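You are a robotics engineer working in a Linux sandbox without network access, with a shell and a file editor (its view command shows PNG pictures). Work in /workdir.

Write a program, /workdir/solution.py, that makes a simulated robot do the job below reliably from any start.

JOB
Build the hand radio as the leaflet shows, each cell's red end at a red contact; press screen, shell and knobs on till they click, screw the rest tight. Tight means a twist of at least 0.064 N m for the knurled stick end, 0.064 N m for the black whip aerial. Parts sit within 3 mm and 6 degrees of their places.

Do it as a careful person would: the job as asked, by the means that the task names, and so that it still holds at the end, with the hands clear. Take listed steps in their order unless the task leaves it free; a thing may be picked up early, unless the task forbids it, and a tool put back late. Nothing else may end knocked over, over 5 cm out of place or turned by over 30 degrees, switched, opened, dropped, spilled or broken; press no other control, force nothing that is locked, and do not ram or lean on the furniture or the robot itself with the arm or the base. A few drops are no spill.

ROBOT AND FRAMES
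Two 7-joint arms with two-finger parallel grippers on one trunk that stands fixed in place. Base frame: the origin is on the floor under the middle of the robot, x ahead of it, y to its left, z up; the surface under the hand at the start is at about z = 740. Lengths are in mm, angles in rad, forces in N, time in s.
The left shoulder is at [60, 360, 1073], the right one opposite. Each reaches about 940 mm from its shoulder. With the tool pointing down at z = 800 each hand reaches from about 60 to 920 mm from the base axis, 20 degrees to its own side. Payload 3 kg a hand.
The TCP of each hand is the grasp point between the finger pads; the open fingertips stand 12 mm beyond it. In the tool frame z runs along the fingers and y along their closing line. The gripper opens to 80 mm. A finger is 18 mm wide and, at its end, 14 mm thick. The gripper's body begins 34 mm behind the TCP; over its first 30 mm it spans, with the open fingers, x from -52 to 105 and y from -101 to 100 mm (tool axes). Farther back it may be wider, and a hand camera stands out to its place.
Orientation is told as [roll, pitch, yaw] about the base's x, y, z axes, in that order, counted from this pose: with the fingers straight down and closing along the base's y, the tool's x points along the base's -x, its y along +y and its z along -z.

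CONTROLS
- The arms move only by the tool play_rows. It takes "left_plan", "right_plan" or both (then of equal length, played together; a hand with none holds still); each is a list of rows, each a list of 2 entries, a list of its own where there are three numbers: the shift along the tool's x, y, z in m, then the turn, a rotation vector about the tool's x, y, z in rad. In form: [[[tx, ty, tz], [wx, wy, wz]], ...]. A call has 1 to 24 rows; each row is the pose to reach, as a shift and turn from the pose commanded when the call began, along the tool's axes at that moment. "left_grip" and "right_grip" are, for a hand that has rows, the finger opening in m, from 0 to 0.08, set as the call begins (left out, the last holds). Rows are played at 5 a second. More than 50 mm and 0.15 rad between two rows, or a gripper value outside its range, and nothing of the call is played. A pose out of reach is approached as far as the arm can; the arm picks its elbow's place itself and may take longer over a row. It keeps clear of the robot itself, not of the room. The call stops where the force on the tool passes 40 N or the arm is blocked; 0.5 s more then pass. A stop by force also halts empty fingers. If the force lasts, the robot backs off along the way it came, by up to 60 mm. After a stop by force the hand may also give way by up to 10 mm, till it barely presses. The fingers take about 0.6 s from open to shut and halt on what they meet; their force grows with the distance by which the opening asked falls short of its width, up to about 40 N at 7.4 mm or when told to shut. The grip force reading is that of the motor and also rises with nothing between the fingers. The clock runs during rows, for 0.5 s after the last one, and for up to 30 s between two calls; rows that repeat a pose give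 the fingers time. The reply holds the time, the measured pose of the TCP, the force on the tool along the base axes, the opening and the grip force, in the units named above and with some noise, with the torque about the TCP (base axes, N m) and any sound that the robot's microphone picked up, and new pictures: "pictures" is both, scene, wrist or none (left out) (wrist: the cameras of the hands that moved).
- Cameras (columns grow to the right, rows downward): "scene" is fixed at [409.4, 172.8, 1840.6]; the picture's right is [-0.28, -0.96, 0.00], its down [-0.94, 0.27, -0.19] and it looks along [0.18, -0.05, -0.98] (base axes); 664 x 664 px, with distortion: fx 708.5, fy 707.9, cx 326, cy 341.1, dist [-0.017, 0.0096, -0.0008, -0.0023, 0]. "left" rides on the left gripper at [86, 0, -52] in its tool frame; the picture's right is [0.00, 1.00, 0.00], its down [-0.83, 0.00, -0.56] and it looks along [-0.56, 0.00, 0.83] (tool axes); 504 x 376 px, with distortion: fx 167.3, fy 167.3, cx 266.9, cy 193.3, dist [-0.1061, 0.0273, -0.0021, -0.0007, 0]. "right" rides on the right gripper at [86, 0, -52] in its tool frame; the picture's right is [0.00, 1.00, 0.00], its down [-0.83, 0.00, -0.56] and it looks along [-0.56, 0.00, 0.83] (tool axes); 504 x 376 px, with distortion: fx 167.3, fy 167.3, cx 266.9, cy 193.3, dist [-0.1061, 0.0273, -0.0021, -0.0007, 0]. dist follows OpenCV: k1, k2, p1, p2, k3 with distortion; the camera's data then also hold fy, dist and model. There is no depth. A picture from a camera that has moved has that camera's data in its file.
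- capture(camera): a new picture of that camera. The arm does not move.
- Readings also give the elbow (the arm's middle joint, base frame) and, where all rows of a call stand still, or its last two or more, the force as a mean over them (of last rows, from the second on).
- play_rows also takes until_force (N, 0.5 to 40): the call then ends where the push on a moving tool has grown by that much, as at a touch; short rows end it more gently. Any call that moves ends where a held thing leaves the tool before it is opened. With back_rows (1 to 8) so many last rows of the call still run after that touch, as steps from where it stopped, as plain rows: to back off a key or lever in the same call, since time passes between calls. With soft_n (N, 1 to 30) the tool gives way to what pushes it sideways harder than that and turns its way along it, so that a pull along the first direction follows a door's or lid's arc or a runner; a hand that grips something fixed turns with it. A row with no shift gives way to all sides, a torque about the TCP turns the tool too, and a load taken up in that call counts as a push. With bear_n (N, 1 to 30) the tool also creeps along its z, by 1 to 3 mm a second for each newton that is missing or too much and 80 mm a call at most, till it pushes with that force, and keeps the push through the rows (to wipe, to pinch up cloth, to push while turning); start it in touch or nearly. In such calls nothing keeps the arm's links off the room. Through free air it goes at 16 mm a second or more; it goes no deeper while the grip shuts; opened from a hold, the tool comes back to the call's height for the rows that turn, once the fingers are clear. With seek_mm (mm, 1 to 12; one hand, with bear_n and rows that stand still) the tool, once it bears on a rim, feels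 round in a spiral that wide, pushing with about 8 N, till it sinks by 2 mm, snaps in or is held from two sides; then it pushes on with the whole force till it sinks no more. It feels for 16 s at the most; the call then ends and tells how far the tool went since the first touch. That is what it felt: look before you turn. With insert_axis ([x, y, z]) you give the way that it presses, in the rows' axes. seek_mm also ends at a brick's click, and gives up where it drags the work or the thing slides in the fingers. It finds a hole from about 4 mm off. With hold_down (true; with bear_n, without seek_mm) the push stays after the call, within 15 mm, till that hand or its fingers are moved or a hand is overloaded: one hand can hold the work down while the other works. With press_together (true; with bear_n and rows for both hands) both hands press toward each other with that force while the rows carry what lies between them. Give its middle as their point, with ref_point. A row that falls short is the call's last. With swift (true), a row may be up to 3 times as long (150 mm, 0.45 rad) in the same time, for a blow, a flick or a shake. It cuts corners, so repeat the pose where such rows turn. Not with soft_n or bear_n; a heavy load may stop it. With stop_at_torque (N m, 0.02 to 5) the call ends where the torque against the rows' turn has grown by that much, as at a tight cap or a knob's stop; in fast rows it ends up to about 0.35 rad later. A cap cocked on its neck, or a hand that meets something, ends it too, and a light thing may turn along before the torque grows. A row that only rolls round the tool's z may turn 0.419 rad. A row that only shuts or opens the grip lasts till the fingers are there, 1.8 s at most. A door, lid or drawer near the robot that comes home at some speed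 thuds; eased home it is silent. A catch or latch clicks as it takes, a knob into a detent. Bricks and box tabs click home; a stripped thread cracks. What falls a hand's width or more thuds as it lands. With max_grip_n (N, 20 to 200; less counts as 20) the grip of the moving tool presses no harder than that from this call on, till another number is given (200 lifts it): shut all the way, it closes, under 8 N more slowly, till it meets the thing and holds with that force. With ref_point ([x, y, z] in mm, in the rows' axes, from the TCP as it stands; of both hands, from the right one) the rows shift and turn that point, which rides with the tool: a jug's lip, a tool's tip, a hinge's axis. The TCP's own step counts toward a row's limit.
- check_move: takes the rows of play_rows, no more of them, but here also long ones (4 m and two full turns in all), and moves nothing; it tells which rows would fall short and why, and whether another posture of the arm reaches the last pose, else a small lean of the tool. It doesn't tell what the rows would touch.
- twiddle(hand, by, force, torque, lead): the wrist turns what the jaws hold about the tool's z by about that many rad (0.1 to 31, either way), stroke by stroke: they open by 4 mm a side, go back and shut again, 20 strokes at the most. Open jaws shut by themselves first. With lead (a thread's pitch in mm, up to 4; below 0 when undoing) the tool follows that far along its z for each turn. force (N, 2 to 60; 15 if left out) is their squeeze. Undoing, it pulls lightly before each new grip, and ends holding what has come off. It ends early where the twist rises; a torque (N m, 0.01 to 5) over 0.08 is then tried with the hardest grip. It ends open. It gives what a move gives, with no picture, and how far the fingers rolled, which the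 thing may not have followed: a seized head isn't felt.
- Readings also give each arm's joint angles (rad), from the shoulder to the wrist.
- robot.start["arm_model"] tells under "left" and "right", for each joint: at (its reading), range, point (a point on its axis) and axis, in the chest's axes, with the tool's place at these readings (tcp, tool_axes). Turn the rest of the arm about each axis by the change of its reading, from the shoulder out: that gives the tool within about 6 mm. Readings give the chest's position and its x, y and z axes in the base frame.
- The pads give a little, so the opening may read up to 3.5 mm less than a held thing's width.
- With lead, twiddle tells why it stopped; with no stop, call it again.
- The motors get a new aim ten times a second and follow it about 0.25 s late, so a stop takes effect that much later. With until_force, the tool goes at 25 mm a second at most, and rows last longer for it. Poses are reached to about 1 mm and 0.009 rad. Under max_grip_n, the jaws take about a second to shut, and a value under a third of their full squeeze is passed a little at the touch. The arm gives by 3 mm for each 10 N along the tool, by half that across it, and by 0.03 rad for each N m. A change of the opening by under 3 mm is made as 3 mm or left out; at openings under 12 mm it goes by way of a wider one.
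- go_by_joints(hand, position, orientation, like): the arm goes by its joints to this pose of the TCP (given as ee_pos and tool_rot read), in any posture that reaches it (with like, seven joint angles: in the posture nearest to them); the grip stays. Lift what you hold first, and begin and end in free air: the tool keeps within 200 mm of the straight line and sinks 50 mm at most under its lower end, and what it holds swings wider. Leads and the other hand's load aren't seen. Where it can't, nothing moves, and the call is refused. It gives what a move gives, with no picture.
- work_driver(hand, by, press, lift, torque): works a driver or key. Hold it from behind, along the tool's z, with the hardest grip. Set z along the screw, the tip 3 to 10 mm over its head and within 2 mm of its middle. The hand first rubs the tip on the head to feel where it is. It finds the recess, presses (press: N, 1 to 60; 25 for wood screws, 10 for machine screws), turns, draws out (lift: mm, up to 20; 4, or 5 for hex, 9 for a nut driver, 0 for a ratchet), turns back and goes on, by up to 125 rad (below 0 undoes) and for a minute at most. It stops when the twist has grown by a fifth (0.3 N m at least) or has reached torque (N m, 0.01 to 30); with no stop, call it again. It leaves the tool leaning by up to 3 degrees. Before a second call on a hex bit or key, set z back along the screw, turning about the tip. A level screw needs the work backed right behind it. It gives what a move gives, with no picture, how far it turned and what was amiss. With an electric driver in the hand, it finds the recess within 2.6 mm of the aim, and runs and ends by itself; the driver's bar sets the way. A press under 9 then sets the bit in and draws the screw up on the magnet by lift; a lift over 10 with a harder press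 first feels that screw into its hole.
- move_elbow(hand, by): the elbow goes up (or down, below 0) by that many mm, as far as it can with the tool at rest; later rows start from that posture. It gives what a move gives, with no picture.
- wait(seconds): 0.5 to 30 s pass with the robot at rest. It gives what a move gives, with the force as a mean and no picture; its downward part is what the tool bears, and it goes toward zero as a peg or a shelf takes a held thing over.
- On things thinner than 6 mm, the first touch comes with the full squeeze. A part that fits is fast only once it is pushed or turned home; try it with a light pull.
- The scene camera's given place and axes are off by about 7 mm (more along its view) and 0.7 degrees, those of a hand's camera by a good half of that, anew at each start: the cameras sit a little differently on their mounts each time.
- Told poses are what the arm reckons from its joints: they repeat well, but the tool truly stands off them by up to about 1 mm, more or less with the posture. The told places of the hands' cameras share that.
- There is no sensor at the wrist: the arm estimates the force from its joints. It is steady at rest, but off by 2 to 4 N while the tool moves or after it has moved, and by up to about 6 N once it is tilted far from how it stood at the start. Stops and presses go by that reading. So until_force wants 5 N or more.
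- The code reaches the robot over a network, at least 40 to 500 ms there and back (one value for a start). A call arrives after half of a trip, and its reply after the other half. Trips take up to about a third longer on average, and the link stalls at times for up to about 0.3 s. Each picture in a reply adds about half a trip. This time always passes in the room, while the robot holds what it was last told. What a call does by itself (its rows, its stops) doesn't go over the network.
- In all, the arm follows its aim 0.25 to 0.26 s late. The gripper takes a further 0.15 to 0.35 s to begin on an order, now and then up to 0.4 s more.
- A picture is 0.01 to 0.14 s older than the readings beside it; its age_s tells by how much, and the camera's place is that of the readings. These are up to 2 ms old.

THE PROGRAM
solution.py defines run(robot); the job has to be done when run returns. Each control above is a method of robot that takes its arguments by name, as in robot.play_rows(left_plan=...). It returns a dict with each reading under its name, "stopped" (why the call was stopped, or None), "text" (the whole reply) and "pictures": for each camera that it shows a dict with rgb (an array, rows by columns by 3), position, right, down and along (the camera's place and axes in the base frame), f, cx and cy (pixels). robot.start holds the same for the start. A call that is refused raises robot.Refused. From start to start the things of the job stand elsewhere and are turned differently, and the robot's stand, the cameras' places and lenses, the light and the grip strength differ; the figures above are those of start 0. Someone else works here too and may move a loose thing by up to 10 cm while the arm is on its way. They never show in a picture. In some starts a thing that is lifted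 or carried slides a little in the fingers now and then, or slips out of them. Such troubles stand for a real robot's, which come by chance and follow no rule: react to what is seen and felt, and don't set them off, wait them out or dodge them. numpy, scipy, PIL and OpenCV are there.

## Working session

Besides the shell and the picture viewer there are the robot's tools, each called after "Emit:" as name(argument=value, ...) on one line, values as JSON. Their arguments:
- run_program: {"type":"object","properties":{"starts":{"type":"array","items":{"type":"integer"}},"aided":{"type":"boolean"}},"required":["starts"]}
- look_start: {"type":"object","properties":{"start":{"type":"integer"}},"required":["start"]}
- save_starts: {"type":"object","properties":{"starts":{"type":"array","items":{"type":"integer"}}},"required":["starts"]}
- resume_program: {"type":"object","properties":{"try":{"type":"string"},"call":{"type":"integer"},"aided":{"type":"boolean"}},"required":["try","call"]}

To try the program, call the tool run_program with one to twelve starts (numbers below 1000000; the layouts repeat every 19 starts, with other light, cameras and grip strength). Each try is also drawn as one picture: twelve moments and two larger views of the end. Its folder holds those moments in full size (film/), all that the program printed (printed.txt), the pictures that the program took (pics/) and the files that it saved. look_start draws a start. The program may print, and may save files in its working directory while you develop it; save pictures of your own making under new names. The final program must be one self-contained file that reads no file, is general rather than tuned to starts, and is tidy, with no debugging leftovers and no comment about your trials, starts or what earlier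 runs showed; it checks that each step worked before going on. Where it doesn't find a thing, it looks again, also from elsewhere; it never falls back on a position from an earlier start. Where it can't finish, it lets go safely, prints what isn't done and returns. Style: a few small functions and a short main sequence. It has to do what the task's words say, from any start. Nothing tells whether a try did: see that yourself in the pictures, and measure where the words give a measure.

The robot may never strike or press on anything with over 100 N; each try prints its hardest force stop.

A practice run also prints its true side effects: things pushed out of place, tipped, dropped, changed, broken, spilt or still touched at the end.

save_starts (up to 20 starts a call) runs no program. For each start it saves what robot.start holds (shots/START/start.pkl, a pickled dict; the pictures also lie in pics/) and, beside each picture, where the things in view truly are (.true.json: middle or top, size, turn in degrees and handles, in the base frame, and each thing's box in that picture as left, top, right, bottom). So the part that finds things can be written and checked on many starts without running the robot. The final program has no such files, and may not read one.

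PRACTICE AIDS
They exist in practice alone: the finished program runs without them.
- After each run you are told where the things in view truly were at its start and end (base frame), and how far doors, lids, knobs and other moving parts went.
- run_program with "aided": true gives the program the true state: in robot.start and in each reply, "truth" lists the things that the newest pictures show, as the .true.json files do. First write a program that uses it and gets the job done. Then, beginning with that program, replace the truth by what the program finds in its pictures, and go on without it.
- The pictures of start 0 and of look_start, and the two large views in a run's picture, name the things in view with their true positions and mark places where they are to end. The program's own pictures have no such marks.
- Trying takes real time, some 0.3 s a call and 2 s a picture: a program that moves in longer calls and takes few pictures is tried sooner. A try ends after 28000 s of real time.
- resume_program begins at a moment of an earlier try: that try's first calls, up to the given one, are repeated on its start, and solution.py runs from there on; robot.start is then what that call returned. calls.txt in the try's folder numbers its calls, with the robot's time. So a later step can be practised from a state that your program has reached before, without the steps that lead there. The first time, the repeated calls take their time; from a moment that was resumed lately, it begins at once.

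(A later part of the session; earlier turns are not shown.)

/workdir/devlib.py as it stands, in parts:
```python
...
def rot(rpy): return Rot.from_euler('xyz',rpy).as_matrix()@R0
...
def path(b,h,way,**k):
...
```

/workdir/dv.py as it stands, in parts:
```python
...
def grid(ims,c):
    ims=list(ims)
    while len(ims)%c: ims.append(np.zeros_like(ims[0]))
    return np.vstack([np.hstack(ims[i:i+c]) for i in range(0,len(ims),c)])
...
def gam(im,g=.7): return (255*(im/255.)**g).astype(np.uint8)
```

View /workdir/v/a.png

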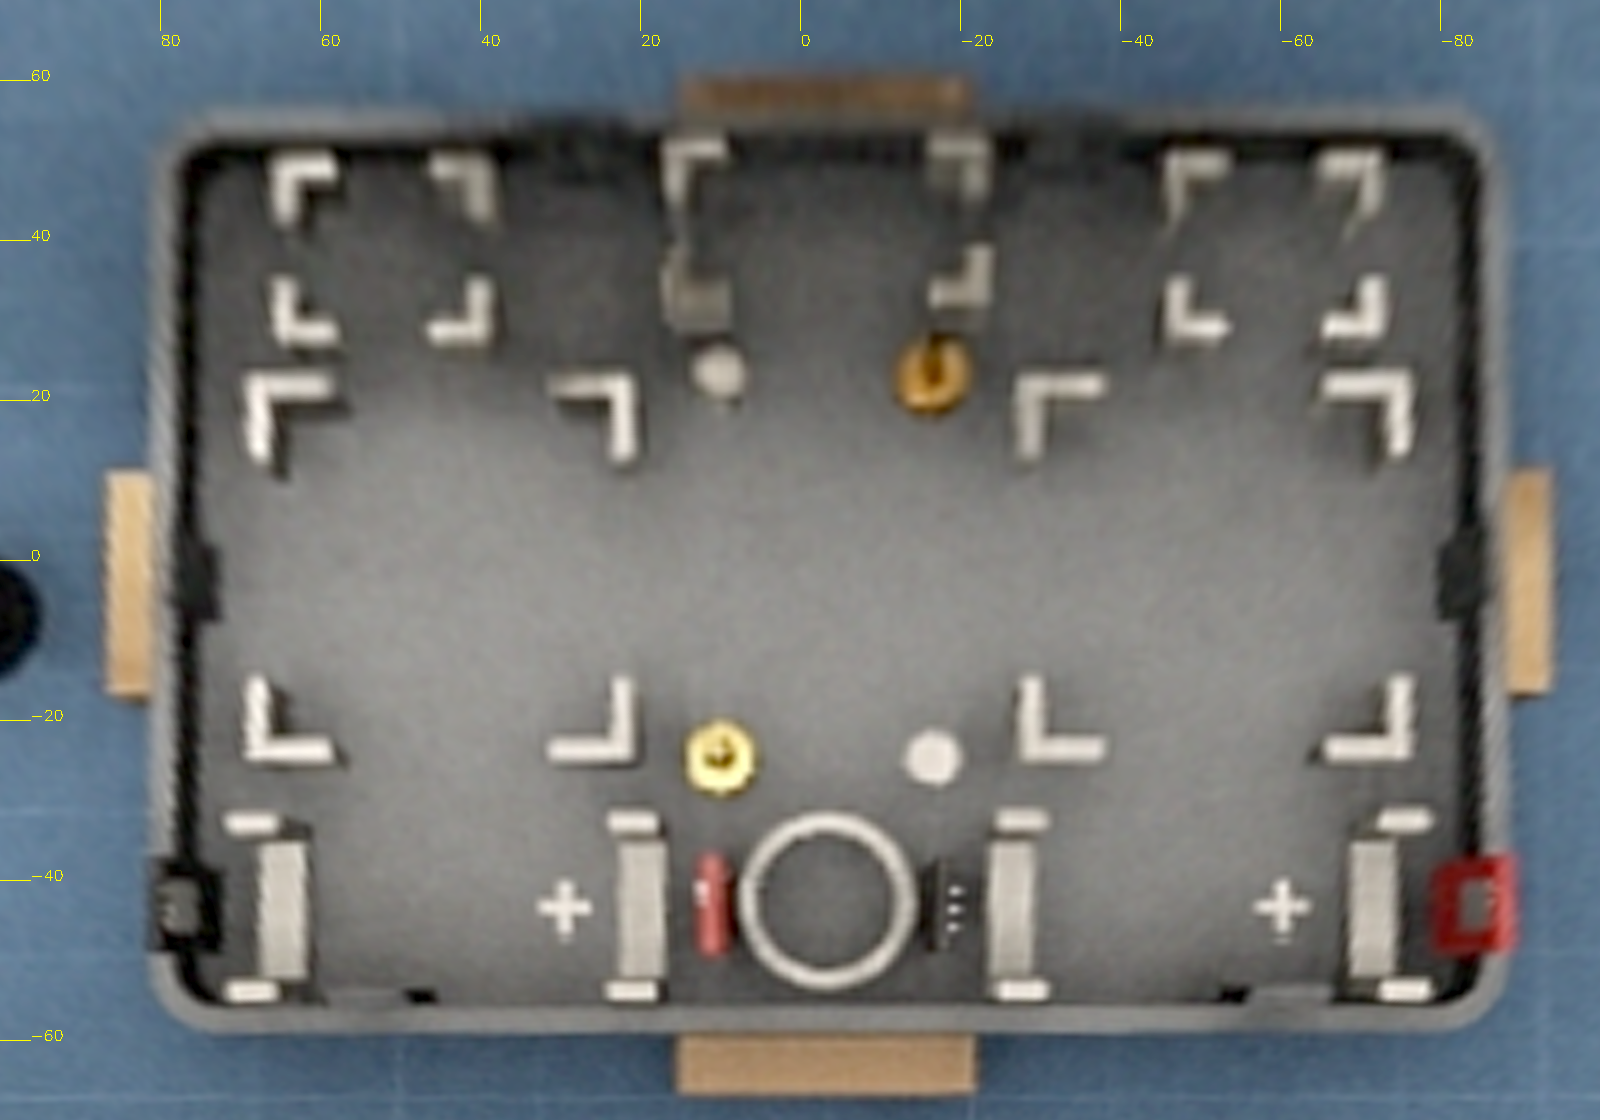

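```bash
cd /workdir; python3 -c "
from dv import *
from devlib import *
L=pickle.load(open('runs/004_start2/log.pkl','rb'))
for t,h,S in L[::2]:
    p=S['pictures'][h]; R=rot(S[h+'_tool_rot']); 
    print(h,np.round(R.T@(p['position']-S[h+'_ee_pos']),1),np.round(R.T@p['along'],3),np.round(R.T@p['right'],3),p['age_s'])
for s in range(6):
    S=pickle.load(open(f'shots/{s}/start.pkl','rb'));h='right'
    p=S['pictures'][h]; R=rot(S[h+'_tool_rot']); print(np.round(R.T@(p['position']-S[h+'_ee_pos']),1))
"
```

```text
right [ 86.9  -0.7 -51.7] [-0.564 -0.001  0.826] [-0.002  1.     0.   ] 0.025
right [ 86.1  -0.5 -51.5] [-0.563  0.002  0.826] [-0.001  1.    -0.003] 0.026
right [ 85.4  -0.1 -51.3] [-0.563 -0.002  0.827] [-0.003  1.    -0.   ] 0.019
right [ 87.4   0.9 -51.3] [-0.562 -0.004  0.827] [-0.002  1.     0.003] 0.041
right [ 87.2  -0.3 -51.7] [-0.564 -0.001  0.826] [-0.001  1.     0.   ] 0.051
right [ 87.1  -0.5 -51.6] [-0.563  0.001  0.826] [ 0.001  1.    -0.   ] 0.034
right [ 86.7  -0.8 -51.2] [-0.564 -0.001  0.826] [-0.001  1.     0.   ] 0.044
right [ 87.1  -0.3 -51.5] [-0.564 -0.002  0.826] [-0.001  1.     0.001] 0.02
right [ 86.3  -0.5 -51.3] [-0.563  0.001  0.826] [-0.001  1.    -0.002] 0.04
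left [ 87.5   0.6 -50.1] [-0.563 -0.001  0.826] [-0.  1.  0.] 0.041
left [ 87.6  -0.  -50.3] [-0.564 -0.002  0.826] [-0.002  1.     0.001] 0.027
left [ 87.2  -1.1 -50.6] [-0.563  0.001  0.827] [-0.001  1.    -0.002] 0.039
left [ 87.3   0.4 -50.2] [-0.562 -0.002  0.827] [-0.002  1.     0.001] 0.023
left [ 87.7  -0.  -50.3] [-0.563 -0.001  0.827] [-0.001  1.     0.001] 0.048
left [ 87.2   0.5 -50.1] [-0.563 -0.001  0.827] [-0.001  1.     0.   ] 0.048
left [ 87.2  -0.2 -51.1] [-0.563 -0.001  0.826] [-0.001  1.     0.001] 0.042
left [ 86.7  -0.6 -51.1] [-0.562 -0.     0.827] [-0.002  1.    -0.001] 0.017
left [ 87.3   1.  -50.6] [-0.562 -0.     0.827] [-0.  1.  0.] 0.047
right [ 86.1   0.2 -51.3] [-0.561 -0.001  0.828] [-0.001  1.    -0.   ] 0.041
right [ 87.1  -0.1 -51.7] [-0.564 -0.002  0.826] [-0.     1.     0.002] 0.044
right [ 87.2   0.4 -52.1] [-0.562  0.001  0.827] [-0.001  1.    -0.002] 0.018
right [ 86.7  -0.4 -51.7] [-0.564  0.001  0.826] [-0.002  1.    -0.002] 0.031
[ 86.3   1.1 -51.4]
[ 87.    0.5 -51.2]
[ 86.8  -0.4 -51.7]
[ 86.8   0.8 -51.4]
[ 85.6  -0.6 -51.1]
[ 87.2   0.6 -51.2]
```

```bash
mkdir -p /workdir/src; cd /workdir; cat > src/a_geom.py <<'EOF'
"""Builds the hand radio. Lengths are in mm, angles in rad, poses are 4 x 4 matrices."""
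import itertools

import cv2
import numpy as np
from scipy.spatial.transform import Rotation

cv2.setNumThreads(1)
X, Y, Z = np.eye(3)


# ---------------------------------------------------------------- geometry

def pose(at=(0, 0, 0), turn=(0, 0, 0)):
    """A pose from a point and a rotation vector or matrix."""
    T = np.eye(4)
    turn = np.asarray(turn, float)
    T[:3, :3] = turn if turn.ndim == 2 else cv2.Rodrigues(turn)[0]
    T[:3, 3] = at
    return T


def turned(vector):
    return pose(turn=vector)


def inv(T):
    return pose(-T[:3, 3] @ T[:3, :3], T[:3, :3].T)


def apply(T, points):
    return np.asarray(points) @ T[:3, :3].T + T[:3, 3]


def rotvec(T):
    return Rotation.from_matrix(T[:3, :3]).as_rotvec()


def norm(v):
    return np.sqrt(np.sum(np.square(v), -1))


def unit(v):
    return v / (norm(v)[..., None] + 1e-12)


def swing(a, b):
    """The shortest turn that takes direction a to direction b."""
    axis = np.cross(a, b)
    return turned(unit(axis if norm(axis) > 1e-9 else np.cross(a, [.6, .8, .01]))
                  * np.arctan2(norm(axis), np.dot(a, b)))


def nudged(T, step):
    """T shifted by step[:3] and turned about its own origin by step[3:], in the outer axes."""
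    return pose(T[:3, 3] + step[:3], turned(step[3:])[:3, :3] @ T[:3, :3])


def spread(a, b, gap):
    """Evenly spaced points between a and b."""
    n = max(1, int(round(norm(b - a) / gap)))
    return a + np.outer((np.arange(n) + .5) / n, b - a)


class Solid:
    """An upright convex prism or frustum."""

    def __init__(self, outline, z0, z1, colour, taper=1.):
        outline = np.array(outline, float)
        middle, n = outline.mean(0), len(outline)
        self.low = np.c_[outline, np.full(n, z0)]
        self.high = np.c_[middle + (outline - middle) * taper, np.full(n, z1)]
        sides = unit(np.cross(np.roll(self.low, -1, 0) - self.low, self.high - self.low))
        self.normals = np.r_[sides, [-Z, Z]]
        self.offsets = np.r_[np.sum(sides * self.low, 1), -z0, z1]
        self.colour = colour

    def edges(self, gap):
        """Rows of point, direction, the normals of both faces, and whether the edge is sharp."""
        n = len(self.low)
        for i in range(n):
            side, before = self.normals[i], self.normals[i - 1 if i else n - 1]
            for a, b, other in ((self.low[i], self.low[(i + 1) % n], -Z),
                                (self.high[i], self.high[(i + 1) % n], Z),
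                                (self.low[i], self.high[i], before)):
                for p in spread(a, b, gap):
                    yield np.r_[p, unit(b - a), side, other, side @ other < .8]

    def skin(self, gap):
        """Rows of point and normal, all over the surface."""
        n = len(self.low)
        for i in range(n):
            j = (i + 1) % n
            for t in spread(np.zeros(1), np.ones(1), gap / norm(self.low[j] - self.low[i])):
                for p in spread(self.low[i] * (1 - t) + self.low[j] * t,
                                self.high[i] * (1 - t) + self.high[j] * t, gap):
                    yield np.r_[p, self.normals[i]]
        for ring, normal in ((self.low, -Z), (self.high, Z)):
            lo, hi = ring.min(0), ring.max(0)
            for x, y in itertools.product(*(spread(lo[[k]], hi[[k]], gap)[:, 0] for k in (0, 1))):
                if self.holds(np.array([x, y, lo[2]]), .01):
                    yield np.r_[x, y, lo[2], normal]

    def holds(self, points, margin=0.):
        return np.all(points @ self.normals.T < self.offsets + margin, -1)

    def hides(self, points, eye):
        """Whether the solid stands between each point and the eye."""
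        room = self.offsets - .15 - points @ self.normals.T
        rate = (eye - points) @ self.normals.T
        t = room / np.where(np.abs(rate) < 1e-9, 1e-9, rate)
        return np.where(rate < 0, t, 0).max(1) < np.where(rate >= 0, t, 1).min(1)


def box(sx, sy, z0, z1, colour, x=0., y=0., corner=0.):
    signs = np.array([(1, 1), (-1, 1), (-1, -1), (1, -1)])
    half = np.array([sx, sy]) / 2 - corner
    arcs = np.linspace(0, np.pi / 2, 4) if corner else [0.]
    return Solid([(x, y) + s * half + corner * np.array([np.cos(a + k * np.pi / 2), np.sin(a + k * np.pi / 2)])
                  for k, s in enumerate(signs) for a in arcs], z0, z1, colour)


def rod(diameter, z0, z1, colour, x=0., y=0., taper=1.):
    n = 20 if diameter > 10 else 12
    a = np.arange(n) * 2 * np.pi / n
    radius = diameter / (1 + np.cos(np.pi / n))
    return Solid(np.c_[x + radius * np.cos(a), y + radius * np.sin(a)], z0, z1, colour, taper)


class Shape:
    """A thing made of solids, with sample points on its edges and its surface."""

    def __init__(self, *solids, gap=2.5):
        self.solids = solids
        self.edge = np.array([e for s in solids for e in s.edges(gap) if self.bare(e[:3], s, -.05)])
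        skin = [(p, s.colour) for s in solids for p in s.skin(1.6 * gap) if self.bare(p[:3], s, .05)]
        self.skin = np.array([p for p, _ in skin])
        self.colours = np.array([c for _, c in skin])
        self.corners = np.vstack([np.r_[s.low, s.high] for s in solids])
        self.radius = norm(self.corners).max()

    def bare(self, point, owner, margin):
        return not any(s.holds(point, margin) for s in self.solids if s is not owner)

    def hides(self, points, eye):
        return np.any([s.hides(points, eye) for s in self.solids], 0)

    def outline(self, T, eye):
        """The edge points in view from the eye, and for each the direction across its edge."""
        local, e = apply(inv(T), eye), self.edge
        a, b = (np.sum((local - e[:, :3]) * e[:, k:k + 3], 1) > 0 for k in (6, 9))
        e = e[np.where(e[:, 12] > 0, a | b, a ^ b)]
        e = e[~self.hides(e[:, :3], local)]
        across = unit(np.cross(local - e[:, :3], e[:, 3:6]))
        across *= np.sign(np.sum(across * (e[:, 6:9] + e[:, 9:12]), 1))[:, None]
        return apply(T, e[:, :3]), across @ T[:3, :3].T
EOF
cat > cal0.py <<'EOF'
import sys; sys.path.insert(0,'src')
from a_geom import *
from dv import gam,grid
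import pickle
from scipy.optimize import least_squares
R0=np.diag([-1.,1,-1])
def toolT(S,h): return pose(S[h+'_ee_pos'],Rotation.from_euler('xyz',S[h+'_tool_rot']).as_matrix()@R0)
def camT(p):
    u,_,v=np.linalg.svd(np.array([p['right'],p['down'],p['along']]).T); return pose(p['position'],u@v)
class V:
    def __init__(s,p,T):
        s.p=p; s.told=T; s.T=T; s.im=cv2.GaussianBlur(p['rgb'].astype(np.float32),(0,0),.5)
    def proj(s,P):
        c=(P-s.T[:3,3])@s.T[:3,:3]; z=np.maximum(c[...,2],1); x=c[...,0]/z; y=c[...,1]/z; r=x*x+y*y
        k1,k2,p1,p2,k3=s.p['dist']; g=1+r*(k1+r*(k2+r*k3))
        return np.stack([s.p['f']*(x*g+2*p1*x*y+p2*(r+2*x*x))+s.p['cx'],s.p['fy']*(y*g+p1*(r+2*y*y)+2*p2*x*y)+s.p['cy']],-1)
    def samp(s,P):
        uv=s.proj(P).astype(np.float32); return cv2.remap(s.im,uv[...,0],uv[...,1],cv2.INTER_CUBIC,borderMode=cv2.BORDER_REPLICATE)
    def ok(s,P):
        uv=s.proj(P); return (uv[:,0]>4)&(uv[:,0]<500)&(uv[:,1]>4)&(uv[:,1]<np.where(abs(abs(uv[:,0]-267)-90)<50,236,300))
def ortho(v,c,z,hx,hy,res=.2):
    xs=c[0]+hx-np.arange(int(2*hx/res))*res; ys=c[1]+hy-np.arange(int(2*hy/res))*res
    P=np.stack([*np.meshgrid(xs,ys,indexing='ij'),np.full((len(xs),len(ys)),z)],-1)
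    return np.clip(v.samp(P),0,255).astype(np.uint8)[...,::-1]
def measure(v,P,M,reach,sign=0):
    d=norm(P-v.T[:3,3]); px=1/norm(v.proj(P+M*.5)-v.proj(P-M*.5))
    k=np.arange(-int(reach*2)-2,int(reach*2)+3)*.5
    I=v.samp(P[:,None]+M[:,None]*(px[:,None]*k)[...,None])
    g=I[:,2:]-I[:,:-2]; k=k[1:-1]
    g=norm(g) if not sign else np.maximum(sign*g.sum(-1),0)/1.7
    j=np.argmax(g[:,1:-1]*np.exp(-.5*(k[1:-1]/reach)**2),1)+1; i=np.arange(len(j))
    a,b,c=g[i,j-1],g[i,j],g[i,j+1]
    off=k[j]+.25*(a-c)/np.minimum(a-2*b+c,-1e-6)
    good=(b>=a)&(b>=c)&(b>8)
    return off*px,px,b,good
def tray(q):
    t,H=q['t'],q['H']; S=[]
    def br(cx,cy,hx,hy,l):
        for sx in(1,-1):
            for sy in(1,-1):
                S.append(box(l,t,3,H,0,cx+sx*(hx+t-l/2),cy+sy*(hy+t/2)))
                S.append(box(t,l,3,H,0,cx+sx*(hx+t/2),cy+sy*(hy+t-l/2)))
    for s in(1,-1):
        br(q['gx'],s*q['gy'],q['gh'],q['gh'],q['gl'])
        br(q['px'],s*q['py'],q['phx'],q['phy'],q['pl'])
    br(q['sx'],0,q['shx'],q['shy'],q['sl'])
    return S
if __name__=='__main__':
  L=pickle.load(open('runs/004_start2/log.pkl','rb'))
  for mode in['cam','tool']:
    q=dict(t=2.8,H=10,gx=0,gy=50,gh=22.5,gl=11.5,px=42,py=57,phx=9.5,phy=11.5,pl=8,sx=45,shx=8.5,shy=18.5,sl=8)
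    M0=inv(toolT(L[0][2],'right'))@camT(L[0][2]['pictures']['right'])
    vs=[V(r['pictures'][h],camT(r['pictures'][h]) if mode=='cam' else toolT(r,h)@M0) for t,h,r in L[:13]]
    # hand-picked start: four round posts
    if mode=='cam':
        ims=[]
        for v in vs[:6]:
            im=gam(ortho(v,(650,0),759,70,100,1/3)); ims.append(im)
        cv2.imwrite('v/a.png',grid(ims,3))
EOF
python3 cal0.py
```

```text
(no output)
```

View /workdir/v/a.png

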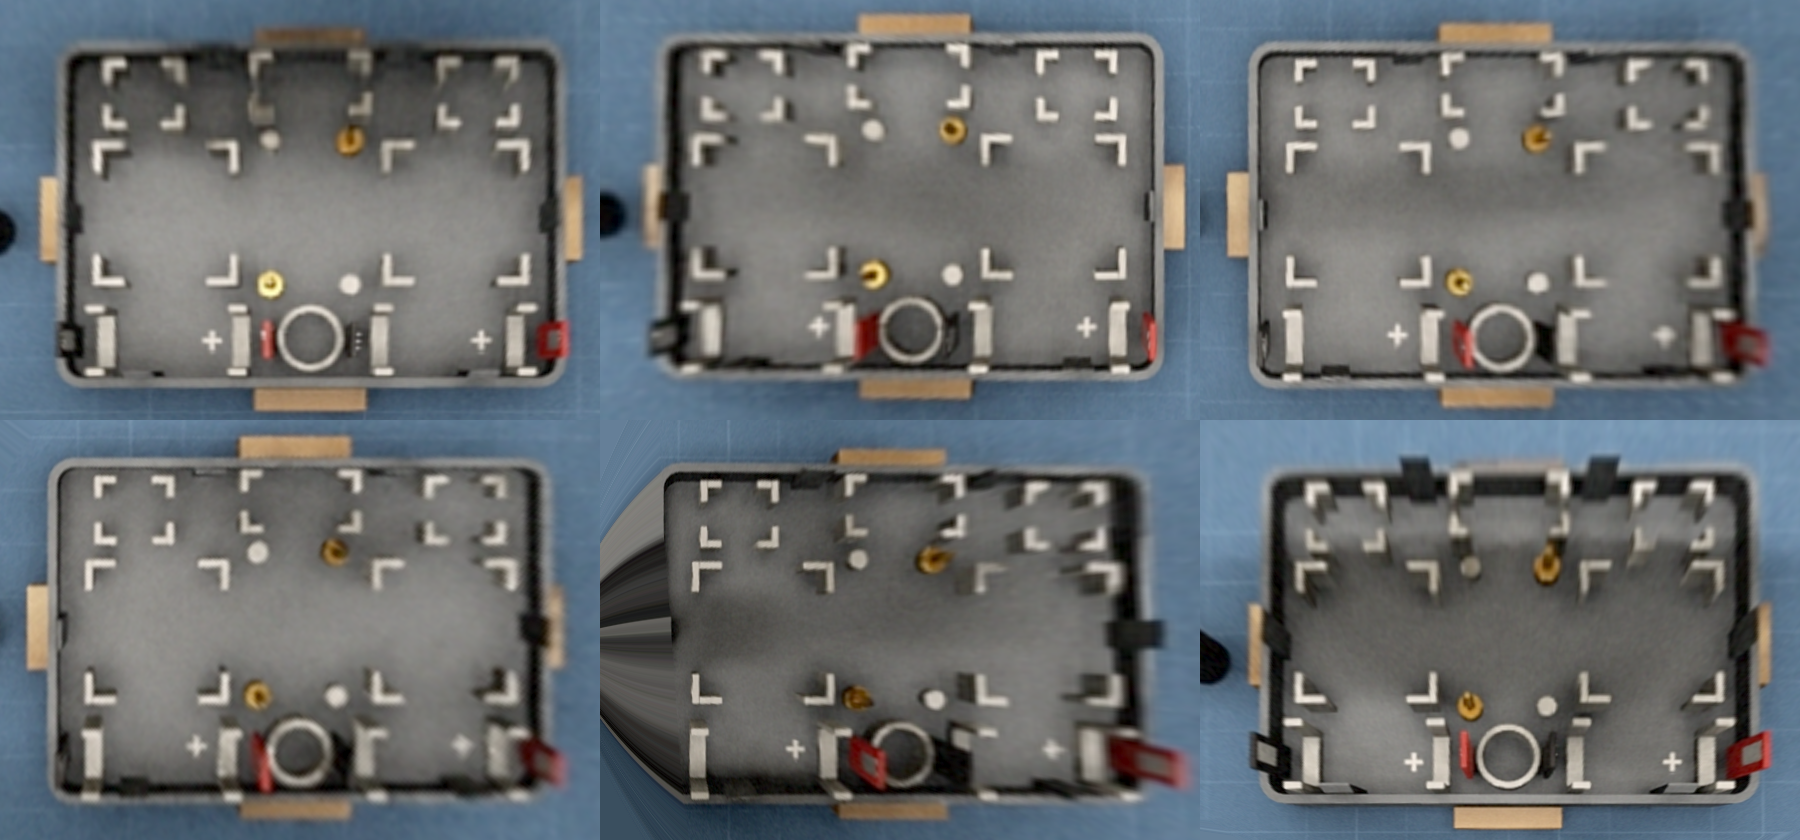

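```bash
cd /workdir; cat > cal1.py <<'EOF'
from cal0 import *
def marks(q):
    """top-face edge points, outward normals (3d), of bright features"""
    P=[];N=[];t=q['t']
    def seg(a,b,n,z,k):
        for f in np.linspace(.2,.8,k): P.append([*(np.array(a)*(1-f)+np.array(b)*f),z]); N.append([*n,0])
    def br(cx,cy,hx,hy,l,z):
        for sx in(1,-1):
            for sy in(1,-1):
                c=np.array([cx+sx*hx,cy+sy*hy]); s=np.array([sx,sy])
                seg(c+s*[t,t],c+s*[t,t-l],(sx,0),z,3); seg(c+s*[t,t],c+s*[t-l,t],(0,sy),z,3)
                seg(c-s*[0,1],c+s*[0,t-l],(-sx,0),z,3); seg(c-s*[1,0],c+s*[t-l,0],(0,-sy),z,3)
                seg(c+s*[1,t-l],c+s*[t-1,t-l],(0,-sy),z,1); seg(c+s*[t-l,1],c+s*[t-l,t-1],(-sx,0),z,1)
    def circ(x,y,r,z,sg,n):
        for a in np.arange(n)*2*np.pi/n: P.append([x+r*np.cos(a),y+r*np.sin(a),z]); N.append([sg*np.cos(a),sg*np.sin(a),0])
    for s in(1,-1):
        br(q['gx'],s*q['gy'],q['gh'],q['gh'],q['gl'],q['gz'])
        br(q['px'],s*q['py'],q['phx'],q['phy'],q['pl'],q['pz'])
        circ(q['bx']+s*q['bhx'],s*q['bhy'],q['br'],q['bz'],1,10)
        circ(q['bx']-s*q['bhx'],s*q['bhy'],q['br2'],q['bz'],1,10)
    br(q['sx'],0,q['shx'],q['shy'],q['sl'],q['sz'])
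    circ(q['rx'],0,q['ro'],q['rz'],1,20); circ(q['rx'],0,q['ri'],q['rz'],-1,20)
    for s in(1,-1):
        for cy in(1,-1):
          for e in(1,-1):
            y=s*q['cy']+e*q['cd']; x=q['cx']+cy*q['ch']
            seg((x,y-2),(x,y+2),(-cy,0),q['cz'],2); seg((x+cy*t,y-2),(x+cy*t,y+2),(cy,0),q['cz'],2)
            for g in(1,-1): seg((x+cy*1,y+g*3),(x+cy*(t-1),y+g*3),(0,g),q['cz'],1)
    for s in(1,-1):
        seg((s*q['ox'],-70),(s*q['ox'],70),(s,0),q['oz'],12); seg((-40,s*q['oy']),(40,s*q['oy']),(0,s),q['oz'],8)
    return np.array(P),np.array(N,float)
Q=dict(t=2.8,gx=0,gy=50,gh=22.4,gl=11.5,gz=8,px=41.4,py=57.4,phx=9.3,phy=11.3,pl=8,pz=8,sx=45,shx=8.3,shy=18.3,sl=8,sz=8,
  bx=.4,bhx=25,bhy=14,br=3.3,br2=4.5,bz=8,rx=-43.2,ro=11.6,ri=9.4,rz=8,cx=-43.5,cy=47,cd=24,ch=9.4,cz=13,ox=60,oy=88,oz=9)
def template(q,res):
    P,N=marks(q); n=(len(P)-40)
    im=np.zeros((int(130/res),int(190/res)),np.float32)
    for p in (P-N*1.3)[:n]: cv2.circle(im,(int((95-p[1])/res),int((65-p[0])/res)),1,1,-1)
    return cv2.GaussianBlur(im,(0,0),1)
def bundle(vs,tray0,q,free,sig_view=(0,0),verbose=True):
    # coarse
    D=np.zeros(6); tp=template(q,1.); A=[];B=[]
    best=None
    for dz in(-8,-4,0,4,8):
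        A=[];B=[];sc=0
        for v in vs[:4]:
            v.T=pose([0,0,dz])@v.told
            g=ortho(v,tray0,757,77,107,1.).mean(-1).astype(np.float32); g-=cv2.GaussianBlur(g,(0,0),4)
            r=cv2.matchTemplate(g,tp,cv2.TM_CCOEFF_NORMED); i,j=np.unravel_index(r.argmax(),r.shape); sc+=r.max()
            A.append(v.told[:3,:3]); B.append([i-12,j-12,dz])
        if best is None or sc>best[0]: best=(sc,A,B)
    D[:3]=np.linalg.lstsq(np.vstack(best[1]),np.ravel(best[2]),rcond=None)[0]
    x=np.r_[D,0,0,0,0,[q[k] for k in free],np.zeros(6*len(vs))]; x0=x.copy(); nf=10+len(free)
    def unpack(x):
        qq=dict(q); qq.update(zip(free,x[10:nf])); P,N=marks(qq)
        T=pose([tray0[0]+x[6],tray0[1]+x[7],749+x[8]],[0,0,x[9]])
        return qq,apply(T,P),N@T[:3,:3].T,[v.told@pose(x[:3],x[3:6])@pose(e[:3]*sig_view[0],e[3:]*sig_view[1]) for v,e in zip(vs,x[nf:].reshape(-1,6))]
    for it,reach in enumerate([2.5,2,2,1.5,1.5,1.2,1.2,1.2]):
        qq,P,N,Ts=unpack(x); obs=[]
        for v,T in zip(vs,Ts):
            v.T=T; ray=unit(P-T[:3,3]); M=unit(np.cross(ray,np.cross(N,Z))); M*=np.sign(np.sum(M*N,1))[:,None]
            off,px,b,good=measure(v,P,M,reach,-1); good&=v.ok(P)&(np.sum(ray*N,1)>-.25)
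            Ti=inv(T); obs.append((good,apply(Ti,P+M*off[:,None])[good],(M@Ti[:3,:3].T)[good],px[good]))
        def res(x):
            qq,P,N,Ts=unpack(x)
            r=[np.sum((apply(inv(T),P[g])-A)*M,1)/px/.3 for T,(g,A,M,px) in zip(Ts,obs)]
            return np.r_[np.concatenate(r),x[nf:]*2,(x[10:nf]-x0[10:nf])/2,x[8]/5]
        s=least_squares(res,x,loss='soft_l1',max_nfev=4,x_scale='jac'); x=s.x
    qq,P,N,Ts=unpack(x)
    for v,T in zip(vs,Ts): v.T=T
    r=s.fun[:sum(len(o[1]) for o in obs)]*.3
    if verbose:
        print('D',np.round(x[:3],2),np.round(x[3:6],4),'tray',np.round(x[6:10],3),'n',len(r),'mad px',np.median(abs(r))*1.48)
        print({k:round(float(qq[k]),2) for k in free})
        if sig_view[0]: print(np.round(x[nf:].reshape(-1,6)*np.repeat(sig_view,3)*[1,1,1,1e3,1e3,1e3],2))
    return qq,x
if __name__=='__main__':
  L=pickle.load(open('runs/004_start2/log.pkl','rb'))
  for mode in['cam','tool']:
    M0=inv(toolT(L[0][2],'right'))@camT(L[0][2]['pictures']['right'])
    vs=[V(r['pictures'][h],camT(r['pictures'][h]) if mode=='cam' else toolT(r,h)@M0) for t,h,r in L[:13]]
    q,x=bundle(vs,(650,0),Q,[k for k in Q if k!='gx'])
    if mode=='cam': q,x=bundle(vs,(650,0),q,[k for k in Q if k!='gx'],(.5,.002))
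EOF
time python3 cal1.py
```

```text
D [ 0.28  2.63 -7.15] [-0.0046  0.004   0.0061] tray [-0.276 -1.926  2.776 -0.003] n 2960 mad px 0.2074495616584066
{'t': 2.41, 'gy': 49.93, 'gh': 22.34, 'gl': 10.34, 'gz': 9.44, 'px': 41.97, 'py': 57.92, 'phx': 9.4, 'phy': 11.35, 'pl': 7.42, 'pz': 8.47, 'sx': 45.01, 'shx': 8.35, 'shy': 18.39, 'sl': 7.42, 'sz': 9.33, 'bx': 1.51, 'bhx': 25.45, 'bhy': 14.0, 'br': 3.36, 'br2': 4.34, 'bz': 5.27, 'rx': -43.07, 'ro': 11.35, 'ri': 9.22, 'rz': 7.45, 'cx': -43.98, 'cy': 48.47, 'cd': 23.99, 'ch': 9.51, 'cz': 13.24, 'ox': 60.07, 'oy': 88.0, 'oz': 8.55}
D [ 1.89  1.29 -4.18] [-0.0002 -0.0001  0.001 ] tray [ 0.018 -0.532 -0.142 -0.   ] n 2458 mad px 0.2715786647790282
{'t': 2.38, 'gy': 49.9, 'gh': 22.31, 'gl': 10.27, 'gz': 9.27, 'px': 41.89, 'py': 57.85, 'phx': 9.39, 'phy': 11.4, 'pl': 7.41, 'pz': 8.26, 'sx': 44.91, 'shx': 8.32, 'shy': 18.27, 'sl': 7.36, 'sz': 9.14, 'bx': 1.44, 'bhx': 25.45, 'bhy': 14.07, 'br': 3.3, 'br2': 4.23, 'bz': 5.21, 'rx': -43.01, 'ro': 11.31, 'ri': 9.07, 'rz': 7.38, 'cx': -43.91, 'cy': 48.57, 'cd': 24.02, 'ch': 9.48, 'cz': 13.16, 'ox': 59.91, 'oy': 87.93, 'oz': 8.63}
[[-1.76  0.18  0.28 -0.95  0.69  2.28]
 [-0.38  0.57  0.5  -1.34 -1.76 -1.19]
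 [-0.1  -0.25 -0.19  0.62 -0.38 -1.11]
 [-0.52 -0.29 -0.33  1.2  -2.86 -2.14]
 [-0.13 -0.39 -0.04  2.47 -0.43 -1.59]
 [-0.41 -0.11 -0.7   0.68 -0.49 -0.63]
 [-0.79  0.22  0.15 -0.66 -3.14 -1.04]
 [ 0.23 -0.05 -0.54  0.    1.33  1.59]
 [ 0.2   0.12 -0.34 -1.31  1.09  0.96]
 [-0.04  0.13 -0.33 -1.52  1.4   1.58]
 [ 1.08  0.04 -0.18 -0.17  2.63  2.08]
 [-0.14 -0.04 -0.31  0.23  1.26  2.47]
 [ 0.7  -0.09 -0.54  0.78 -3.27  1.24]]
D [ 1.13  3.34 -7.65] [-0.0038  0.0056  0.0034] tray [-3.600e-02 -1.209e+00  3.570e+00 -1.000e-03] n 2886 mad px 0.2268297011837978
{'t': 2.43, 'gy': 50.11, 'gh': 22.42, 'gl': 10.37, 'gz': 9.32, 'px': 42.06, 'py': 58.13, 'phx': 9.43, 'phy': 11.41, 'pl': 7.44, 'pz': 8.36, 'sx': 45.09, 'shx': 8.36, 'shy': 18.4, 'sl': 7.48, 'sz': 9.27, 'bx': 1.49, 'bhx': 25.52, 'bhy': 14.04, 'br': 3.35, 'br2': 4.28, 'bz': 5.36, 'rx': -43.05, 'ro': 11.32, 'ri': 9.25, 'rz': 7.44, 'cx': -44.04, 'cy': 48.63, 'cd': 24.07, 'ch': 9.4, 'cz': 13.44, 'ox': 60.03, 'oy': 88.14, 'oz': 8.63}
real	0m26.048s
user	0m31.974s
sys	0m0.132s
```

```bash
cd /workdir; python3 - <<'EOF'
import re
s=open('cal1.py').read()
s=s.replace("def bundle(vs,tray0,q,free,sig_view=(0,0),verbose=True):","def bundle(vs,tray0,q,free,sig_view=(0,0),verbose=True,init=None):")
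s=s.replace("x0=x.copy(); nf=10+len(free)","x0=x.copy(); nf=10+len(free)\n    if init is not None: x[:10]=init[:10]")
s=s[:s.index("if __name__")]
s+='''Q.update(t=2.4,gy=50,gh=22.4,gl=10.4,gz=9.4,px=42,py=58,phx=9.4,phy=11.4,pl=7.4,pz=8.4,sx=45,shx=8.4,shy=18.4,sl=7.4,sz=9.4,bx=1.5,bhx=25.5,bhy=14,br=3.35,br2=4.3,bz=5.3,rx=-43,ro=11.3,ri=9.25,rz=7.4,cx=-44,cy=48.5,cd=24,ch=9.45,cz=13.3,oz=8.6)
if __name__=='__main__':
  L=pickle.load(open('runs/004_start2/log.pkl','rb'))
  for mode in['cam','tool']:
    M0=inv(toolT(L[0][2],'right'))@camT(L[0][2]['pictures']['right'])
    vs=[V(r['pictures'][h],camT(r['pictures'][h]) if mode=='cam' else toolT(r,h)@M0) for t,h,r in L[:13]]
    q,x=bundle(vs,(650,0),Q,[])
    q,x=bundle(vs,(650,0),q,[k for k in Q if k[-1]=='z' and k!='gz'],(.5,.001),init=x)
    if mode=='cam': pickle.dump([v.T for v in vs],open('v/T2.pkl','wb'))
'''
open('cal1.py','w').write(s)
EOF
time python3 cal1.py
```

```text
D [ 0.29  2.65 -7.23] [-0.0045  0.004   0.0062] tray [-0.29  -1.912  2.807 -0.003] n 2939 mad px 0.2199547160552085
{}
D [ 0.46  3.21 -7.39] [-0.0023  0.0028  0.0064] tray [-0.196 -1.921  3.123 -0.004] n 3077 mad px 0.15427775803421193
{'pz': 8.38, 'sz': 9.26, 'bz': 5.27, 'rz': 7.47, 'cz': 13.4, 'oz': 8.64}
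[[ 0.18 -0.2   0.46  0.04  0.14  0.6 ]
 [ 0.08 -0.23  0.41  0.03 -0.05  0.56]
 [ 0.14  0.15  0.32 -0.06  0.23 -0.05]
 [-0.02  0.15 -0.34  0.05  0.02 -0.01]
 [-0.11  0.04 -0.2   0.24  1.34 -0.11]
 [-0.09  0.1   0.18 -0.38 -0.03 -0.29]
 [-0.53  0.19 -0.21  0.42  0.37 -0.24]
 [ 0.31 -0.   -0.06  0.04 -0.01 -0.02]
 [ 0.06  0.07  0.02 -0.08  0.17 -0.08]
 [-0.14  0.    0.04 -0.04 -0.2  -0.47]
 [-0.06 -0.06 -0.06 -0.16 -1.01 -0.17]
 [-0.05 -0.15 -0.1  -0.17 -0.73  0.23]
 [ 0.06 -0.11 -0.12  0.1  -0.16  0.32]]
D [ 1.08  3.35 -7.6 ] [-0.0041  0.0058  0.0035] tray [-2.700e-02 -1.238e+00  3.673e+00 -1.000e-03] n 2857 mad px 0.24079415373924676
{}
D [ 1.13  3.58 -7.24] [-0.0015  0.0053  0.004 ] tray [ 1.170e-01 -1.209e+00  3.458e+00 -1.000e-03] n 3107 mad px 0.15860310918779308
{'pz': 8.34, 'sz': 9.22, 'bz': 5.26, 'rz': 7.51, 'cz': 13.44, 'oz': 8.68}
[[-0.03 -0.03  0.26 -0.04 -0.14  0.91]
 [ 0.02  0.02  0.47 -0.01  0.04  0.17]
 [ 0.32 -0.07  0.18 -0.04  0.68 -0.08]
 [-0.13 -0.   -0.01  0.14  0.12 -0.21]
 [ 0.17  0.46  0.04  0.15  0.16  0.48]
 [-0.07 -0.03 -0.11 -0.12  0.35 -0.88]
 [-0.26 -0.05  0.1   1.19 -0.98  0.37]
 [-0.12  0.15 -0.17  0.23  0.09 -0.39]
 [ 0.3  -0.   -0.37 -0.23  0.21  0.1 ]
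 [-0.48  0.02 -0.09 -0.3  -0.06 -1.31]
 [ 0.17 -0.05 -0.14 -0.09 -0.06 -1.25]
 [ 0.1  -0.06 -0.2  -0.15 -0.48  0.92]
 [-0.06 -0.12  0.17 -0.05 -0.27  0.18]]
real	0m33.144s
user	0m42.608s
sys	0m0.136s
```

```bash
cd /workdir; cat > meas.py <<'EOF'
from cal0 import *
L=pickle.load(open('runs/004_start2/log.pkl','rb'))
Ts=pickle.load(open('v/T2.pkl','rb'))
DR=pose([.46,3.21,-7.39],[-.0023,.0028,.0064])
vs=[V(r['pictures'][h],camT(r['pictures'][h])@(DR if h=='right' else np.eye(4))) for t,h,r in L]
for v,T in zip(vs,Ts): v.T=T
TR=pose([649.8,-1.92,749],[0,0,-.004])
def plane(v,T,o,a,b,ra,rb,res=.1,g=.55,tick=5):
    """image on the plane o+s*a+t*b (frame T): s to the right, t upward"""
    s=np.arange(ra[0],ra[1],res); t=np.arange(rb[1],rb[0],-res)
    P=np.array(o,float)+s[None,:,None]*a+t[:,None,None]*b
    im=gam(np.ascontiguousarray(np.clip(v.samp(apply(T,P)),0,255).astype(np.uint8)[...,::-1]),g)
    for k in range(int(np.ceil(ra[0]/tick))*tick,int(ra[1]),tick):
        u=int((k-ra[0])/res); cv2.putText(im,str(k),(u+2,12),0,.4,(0,255,255))
        for m in range(int(np.ceil(rb[0]/tick))*tick,int(rb[1]),tick):
            w=int((rb[1]-m)/res); cv2.drawMarker(im,(u,w),(0,255,255),0,5); cv2.putText(im,str(m),(0,w-2),0,.4,(0,255,255))
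    return im
if __name__=='__main__':
    ims=[plane(vs[7],TR,(0,-81.5,0),X,Z,(-65,-20),(0,30)),plane(vs[4],TR,(0,-81.5,0),X,Z,(-65,-20),(0,30)),plane(vs[9],TR,(0,81.5,0),X,Z,(-65,-20),(0,30)),plane(vs[6],TR,(0,-15.5,0),X,Z,(-65,-20),(0,30)),
     plane(vs[10],TR,(57,0,0),Y,Z,(5,50),(0,30)),plane(vs[5],TR,(57,0,0),Y,Z,(5,50),(0,30)),plane(vs[12],TR,(0,85,0),X,Z,(-20,25),(0,30)),plane(vs[11],TR,(27,0,0),Y,Z,(-25,20),(0,30))]
    a=grid(ims,4)
    b=plane(vs[8],TR,(0,0,20),Y,X,(-90,90),(-66,-15))
    c=plane(vs[8],TR,(0,0,5),Y,X,(-90,90),(-66,-15))
    cv2.imwrite('v/a.png',np.vstack([a,b,c]))
EOF
python3 meas.py
```

```text
(no output)
```

View /workdir/v/a.png

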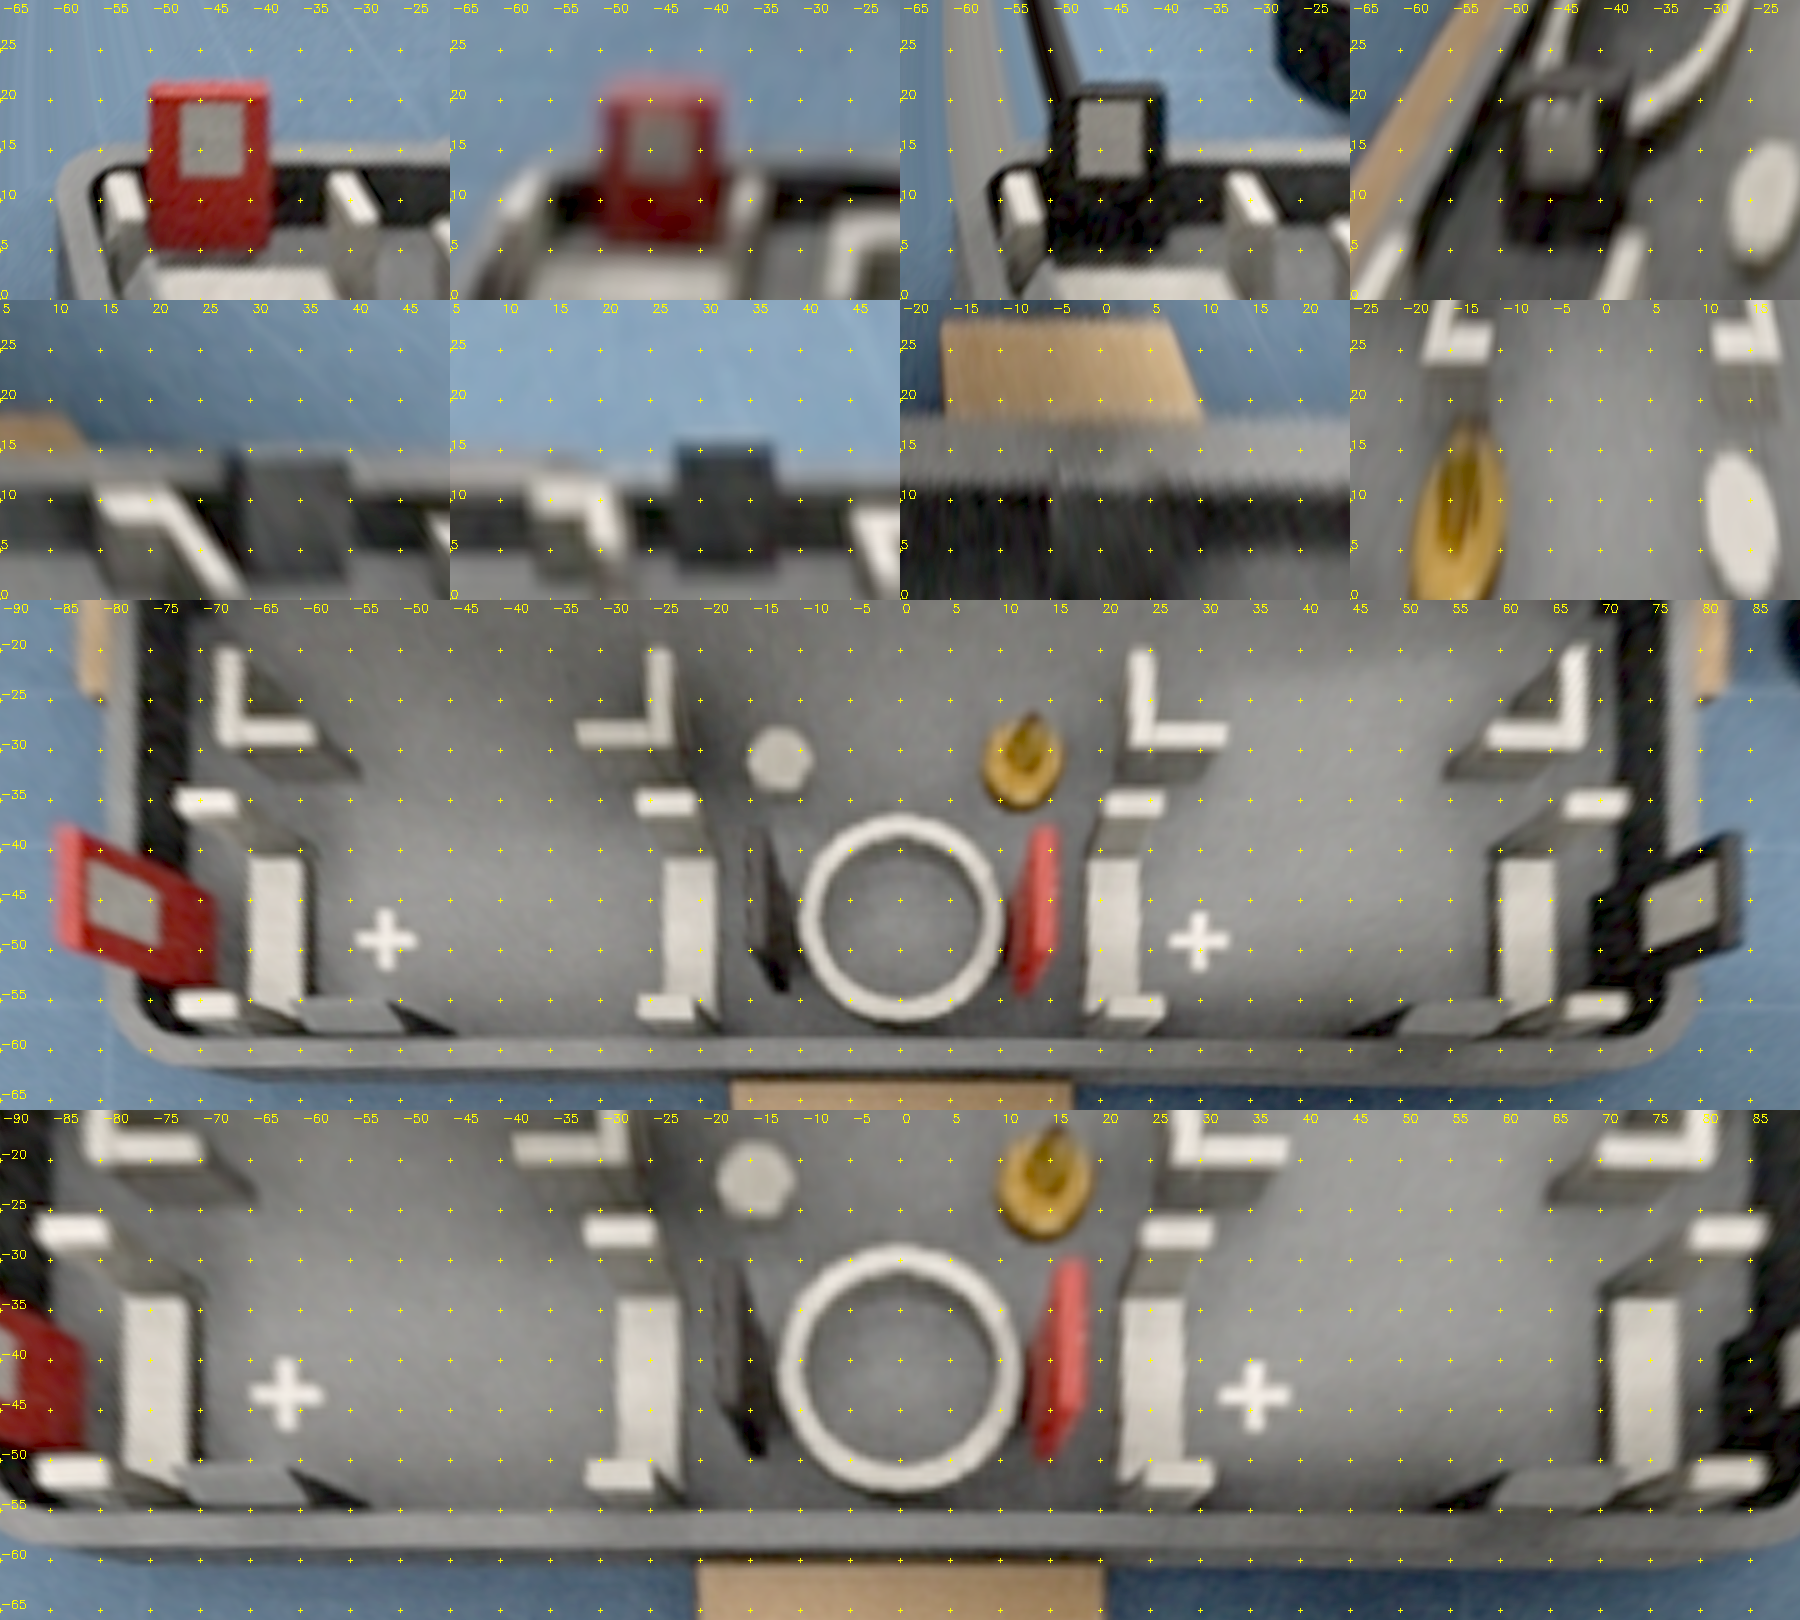

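```bash
cd /workdir; cat > m2.py <<'EOF'
from meas import *
from dv import virt
T=TR@pose([5,-245,0])
a=plane(vs[13],T,(0,0,26),-Y,X,(-95,95),(-68,68),.2,1,10)
b=plane(vs[15],T,(0,0,26),-Y,X,(-95,95),(-68,68),.2,1,10)
c=[plane(vs[14],T,(-60,0,0),-Y,Z,(-95,95),(-5,75),.2,1,10),plane(vs[15],T,(0,-88,0),X,Z,(-95,95),(-5,75),.2,1,10)]
d=[plane(vs[14],T,(17,0,0),-Y,Z,(-24,23.5),(15,55),.1,1),plane(vs[16],T,(0,8,0),X,Z,(0,47.5),(15,55),.1,1),plane(vs[15],T,(0,-8,0),X,Z,(0,47.5),(15,55),.1,1),plane(vs[13],T,(0,0,40),-Y,X,(-24,23.5),(10,50),.1,1)]
cv2.imwrite('v/a.png',np.vstack([np.hstack([a,b]),np.hstack(c),np.hstack(d)]))
EOF
python3 m2.py
```

```text
(no output)
```

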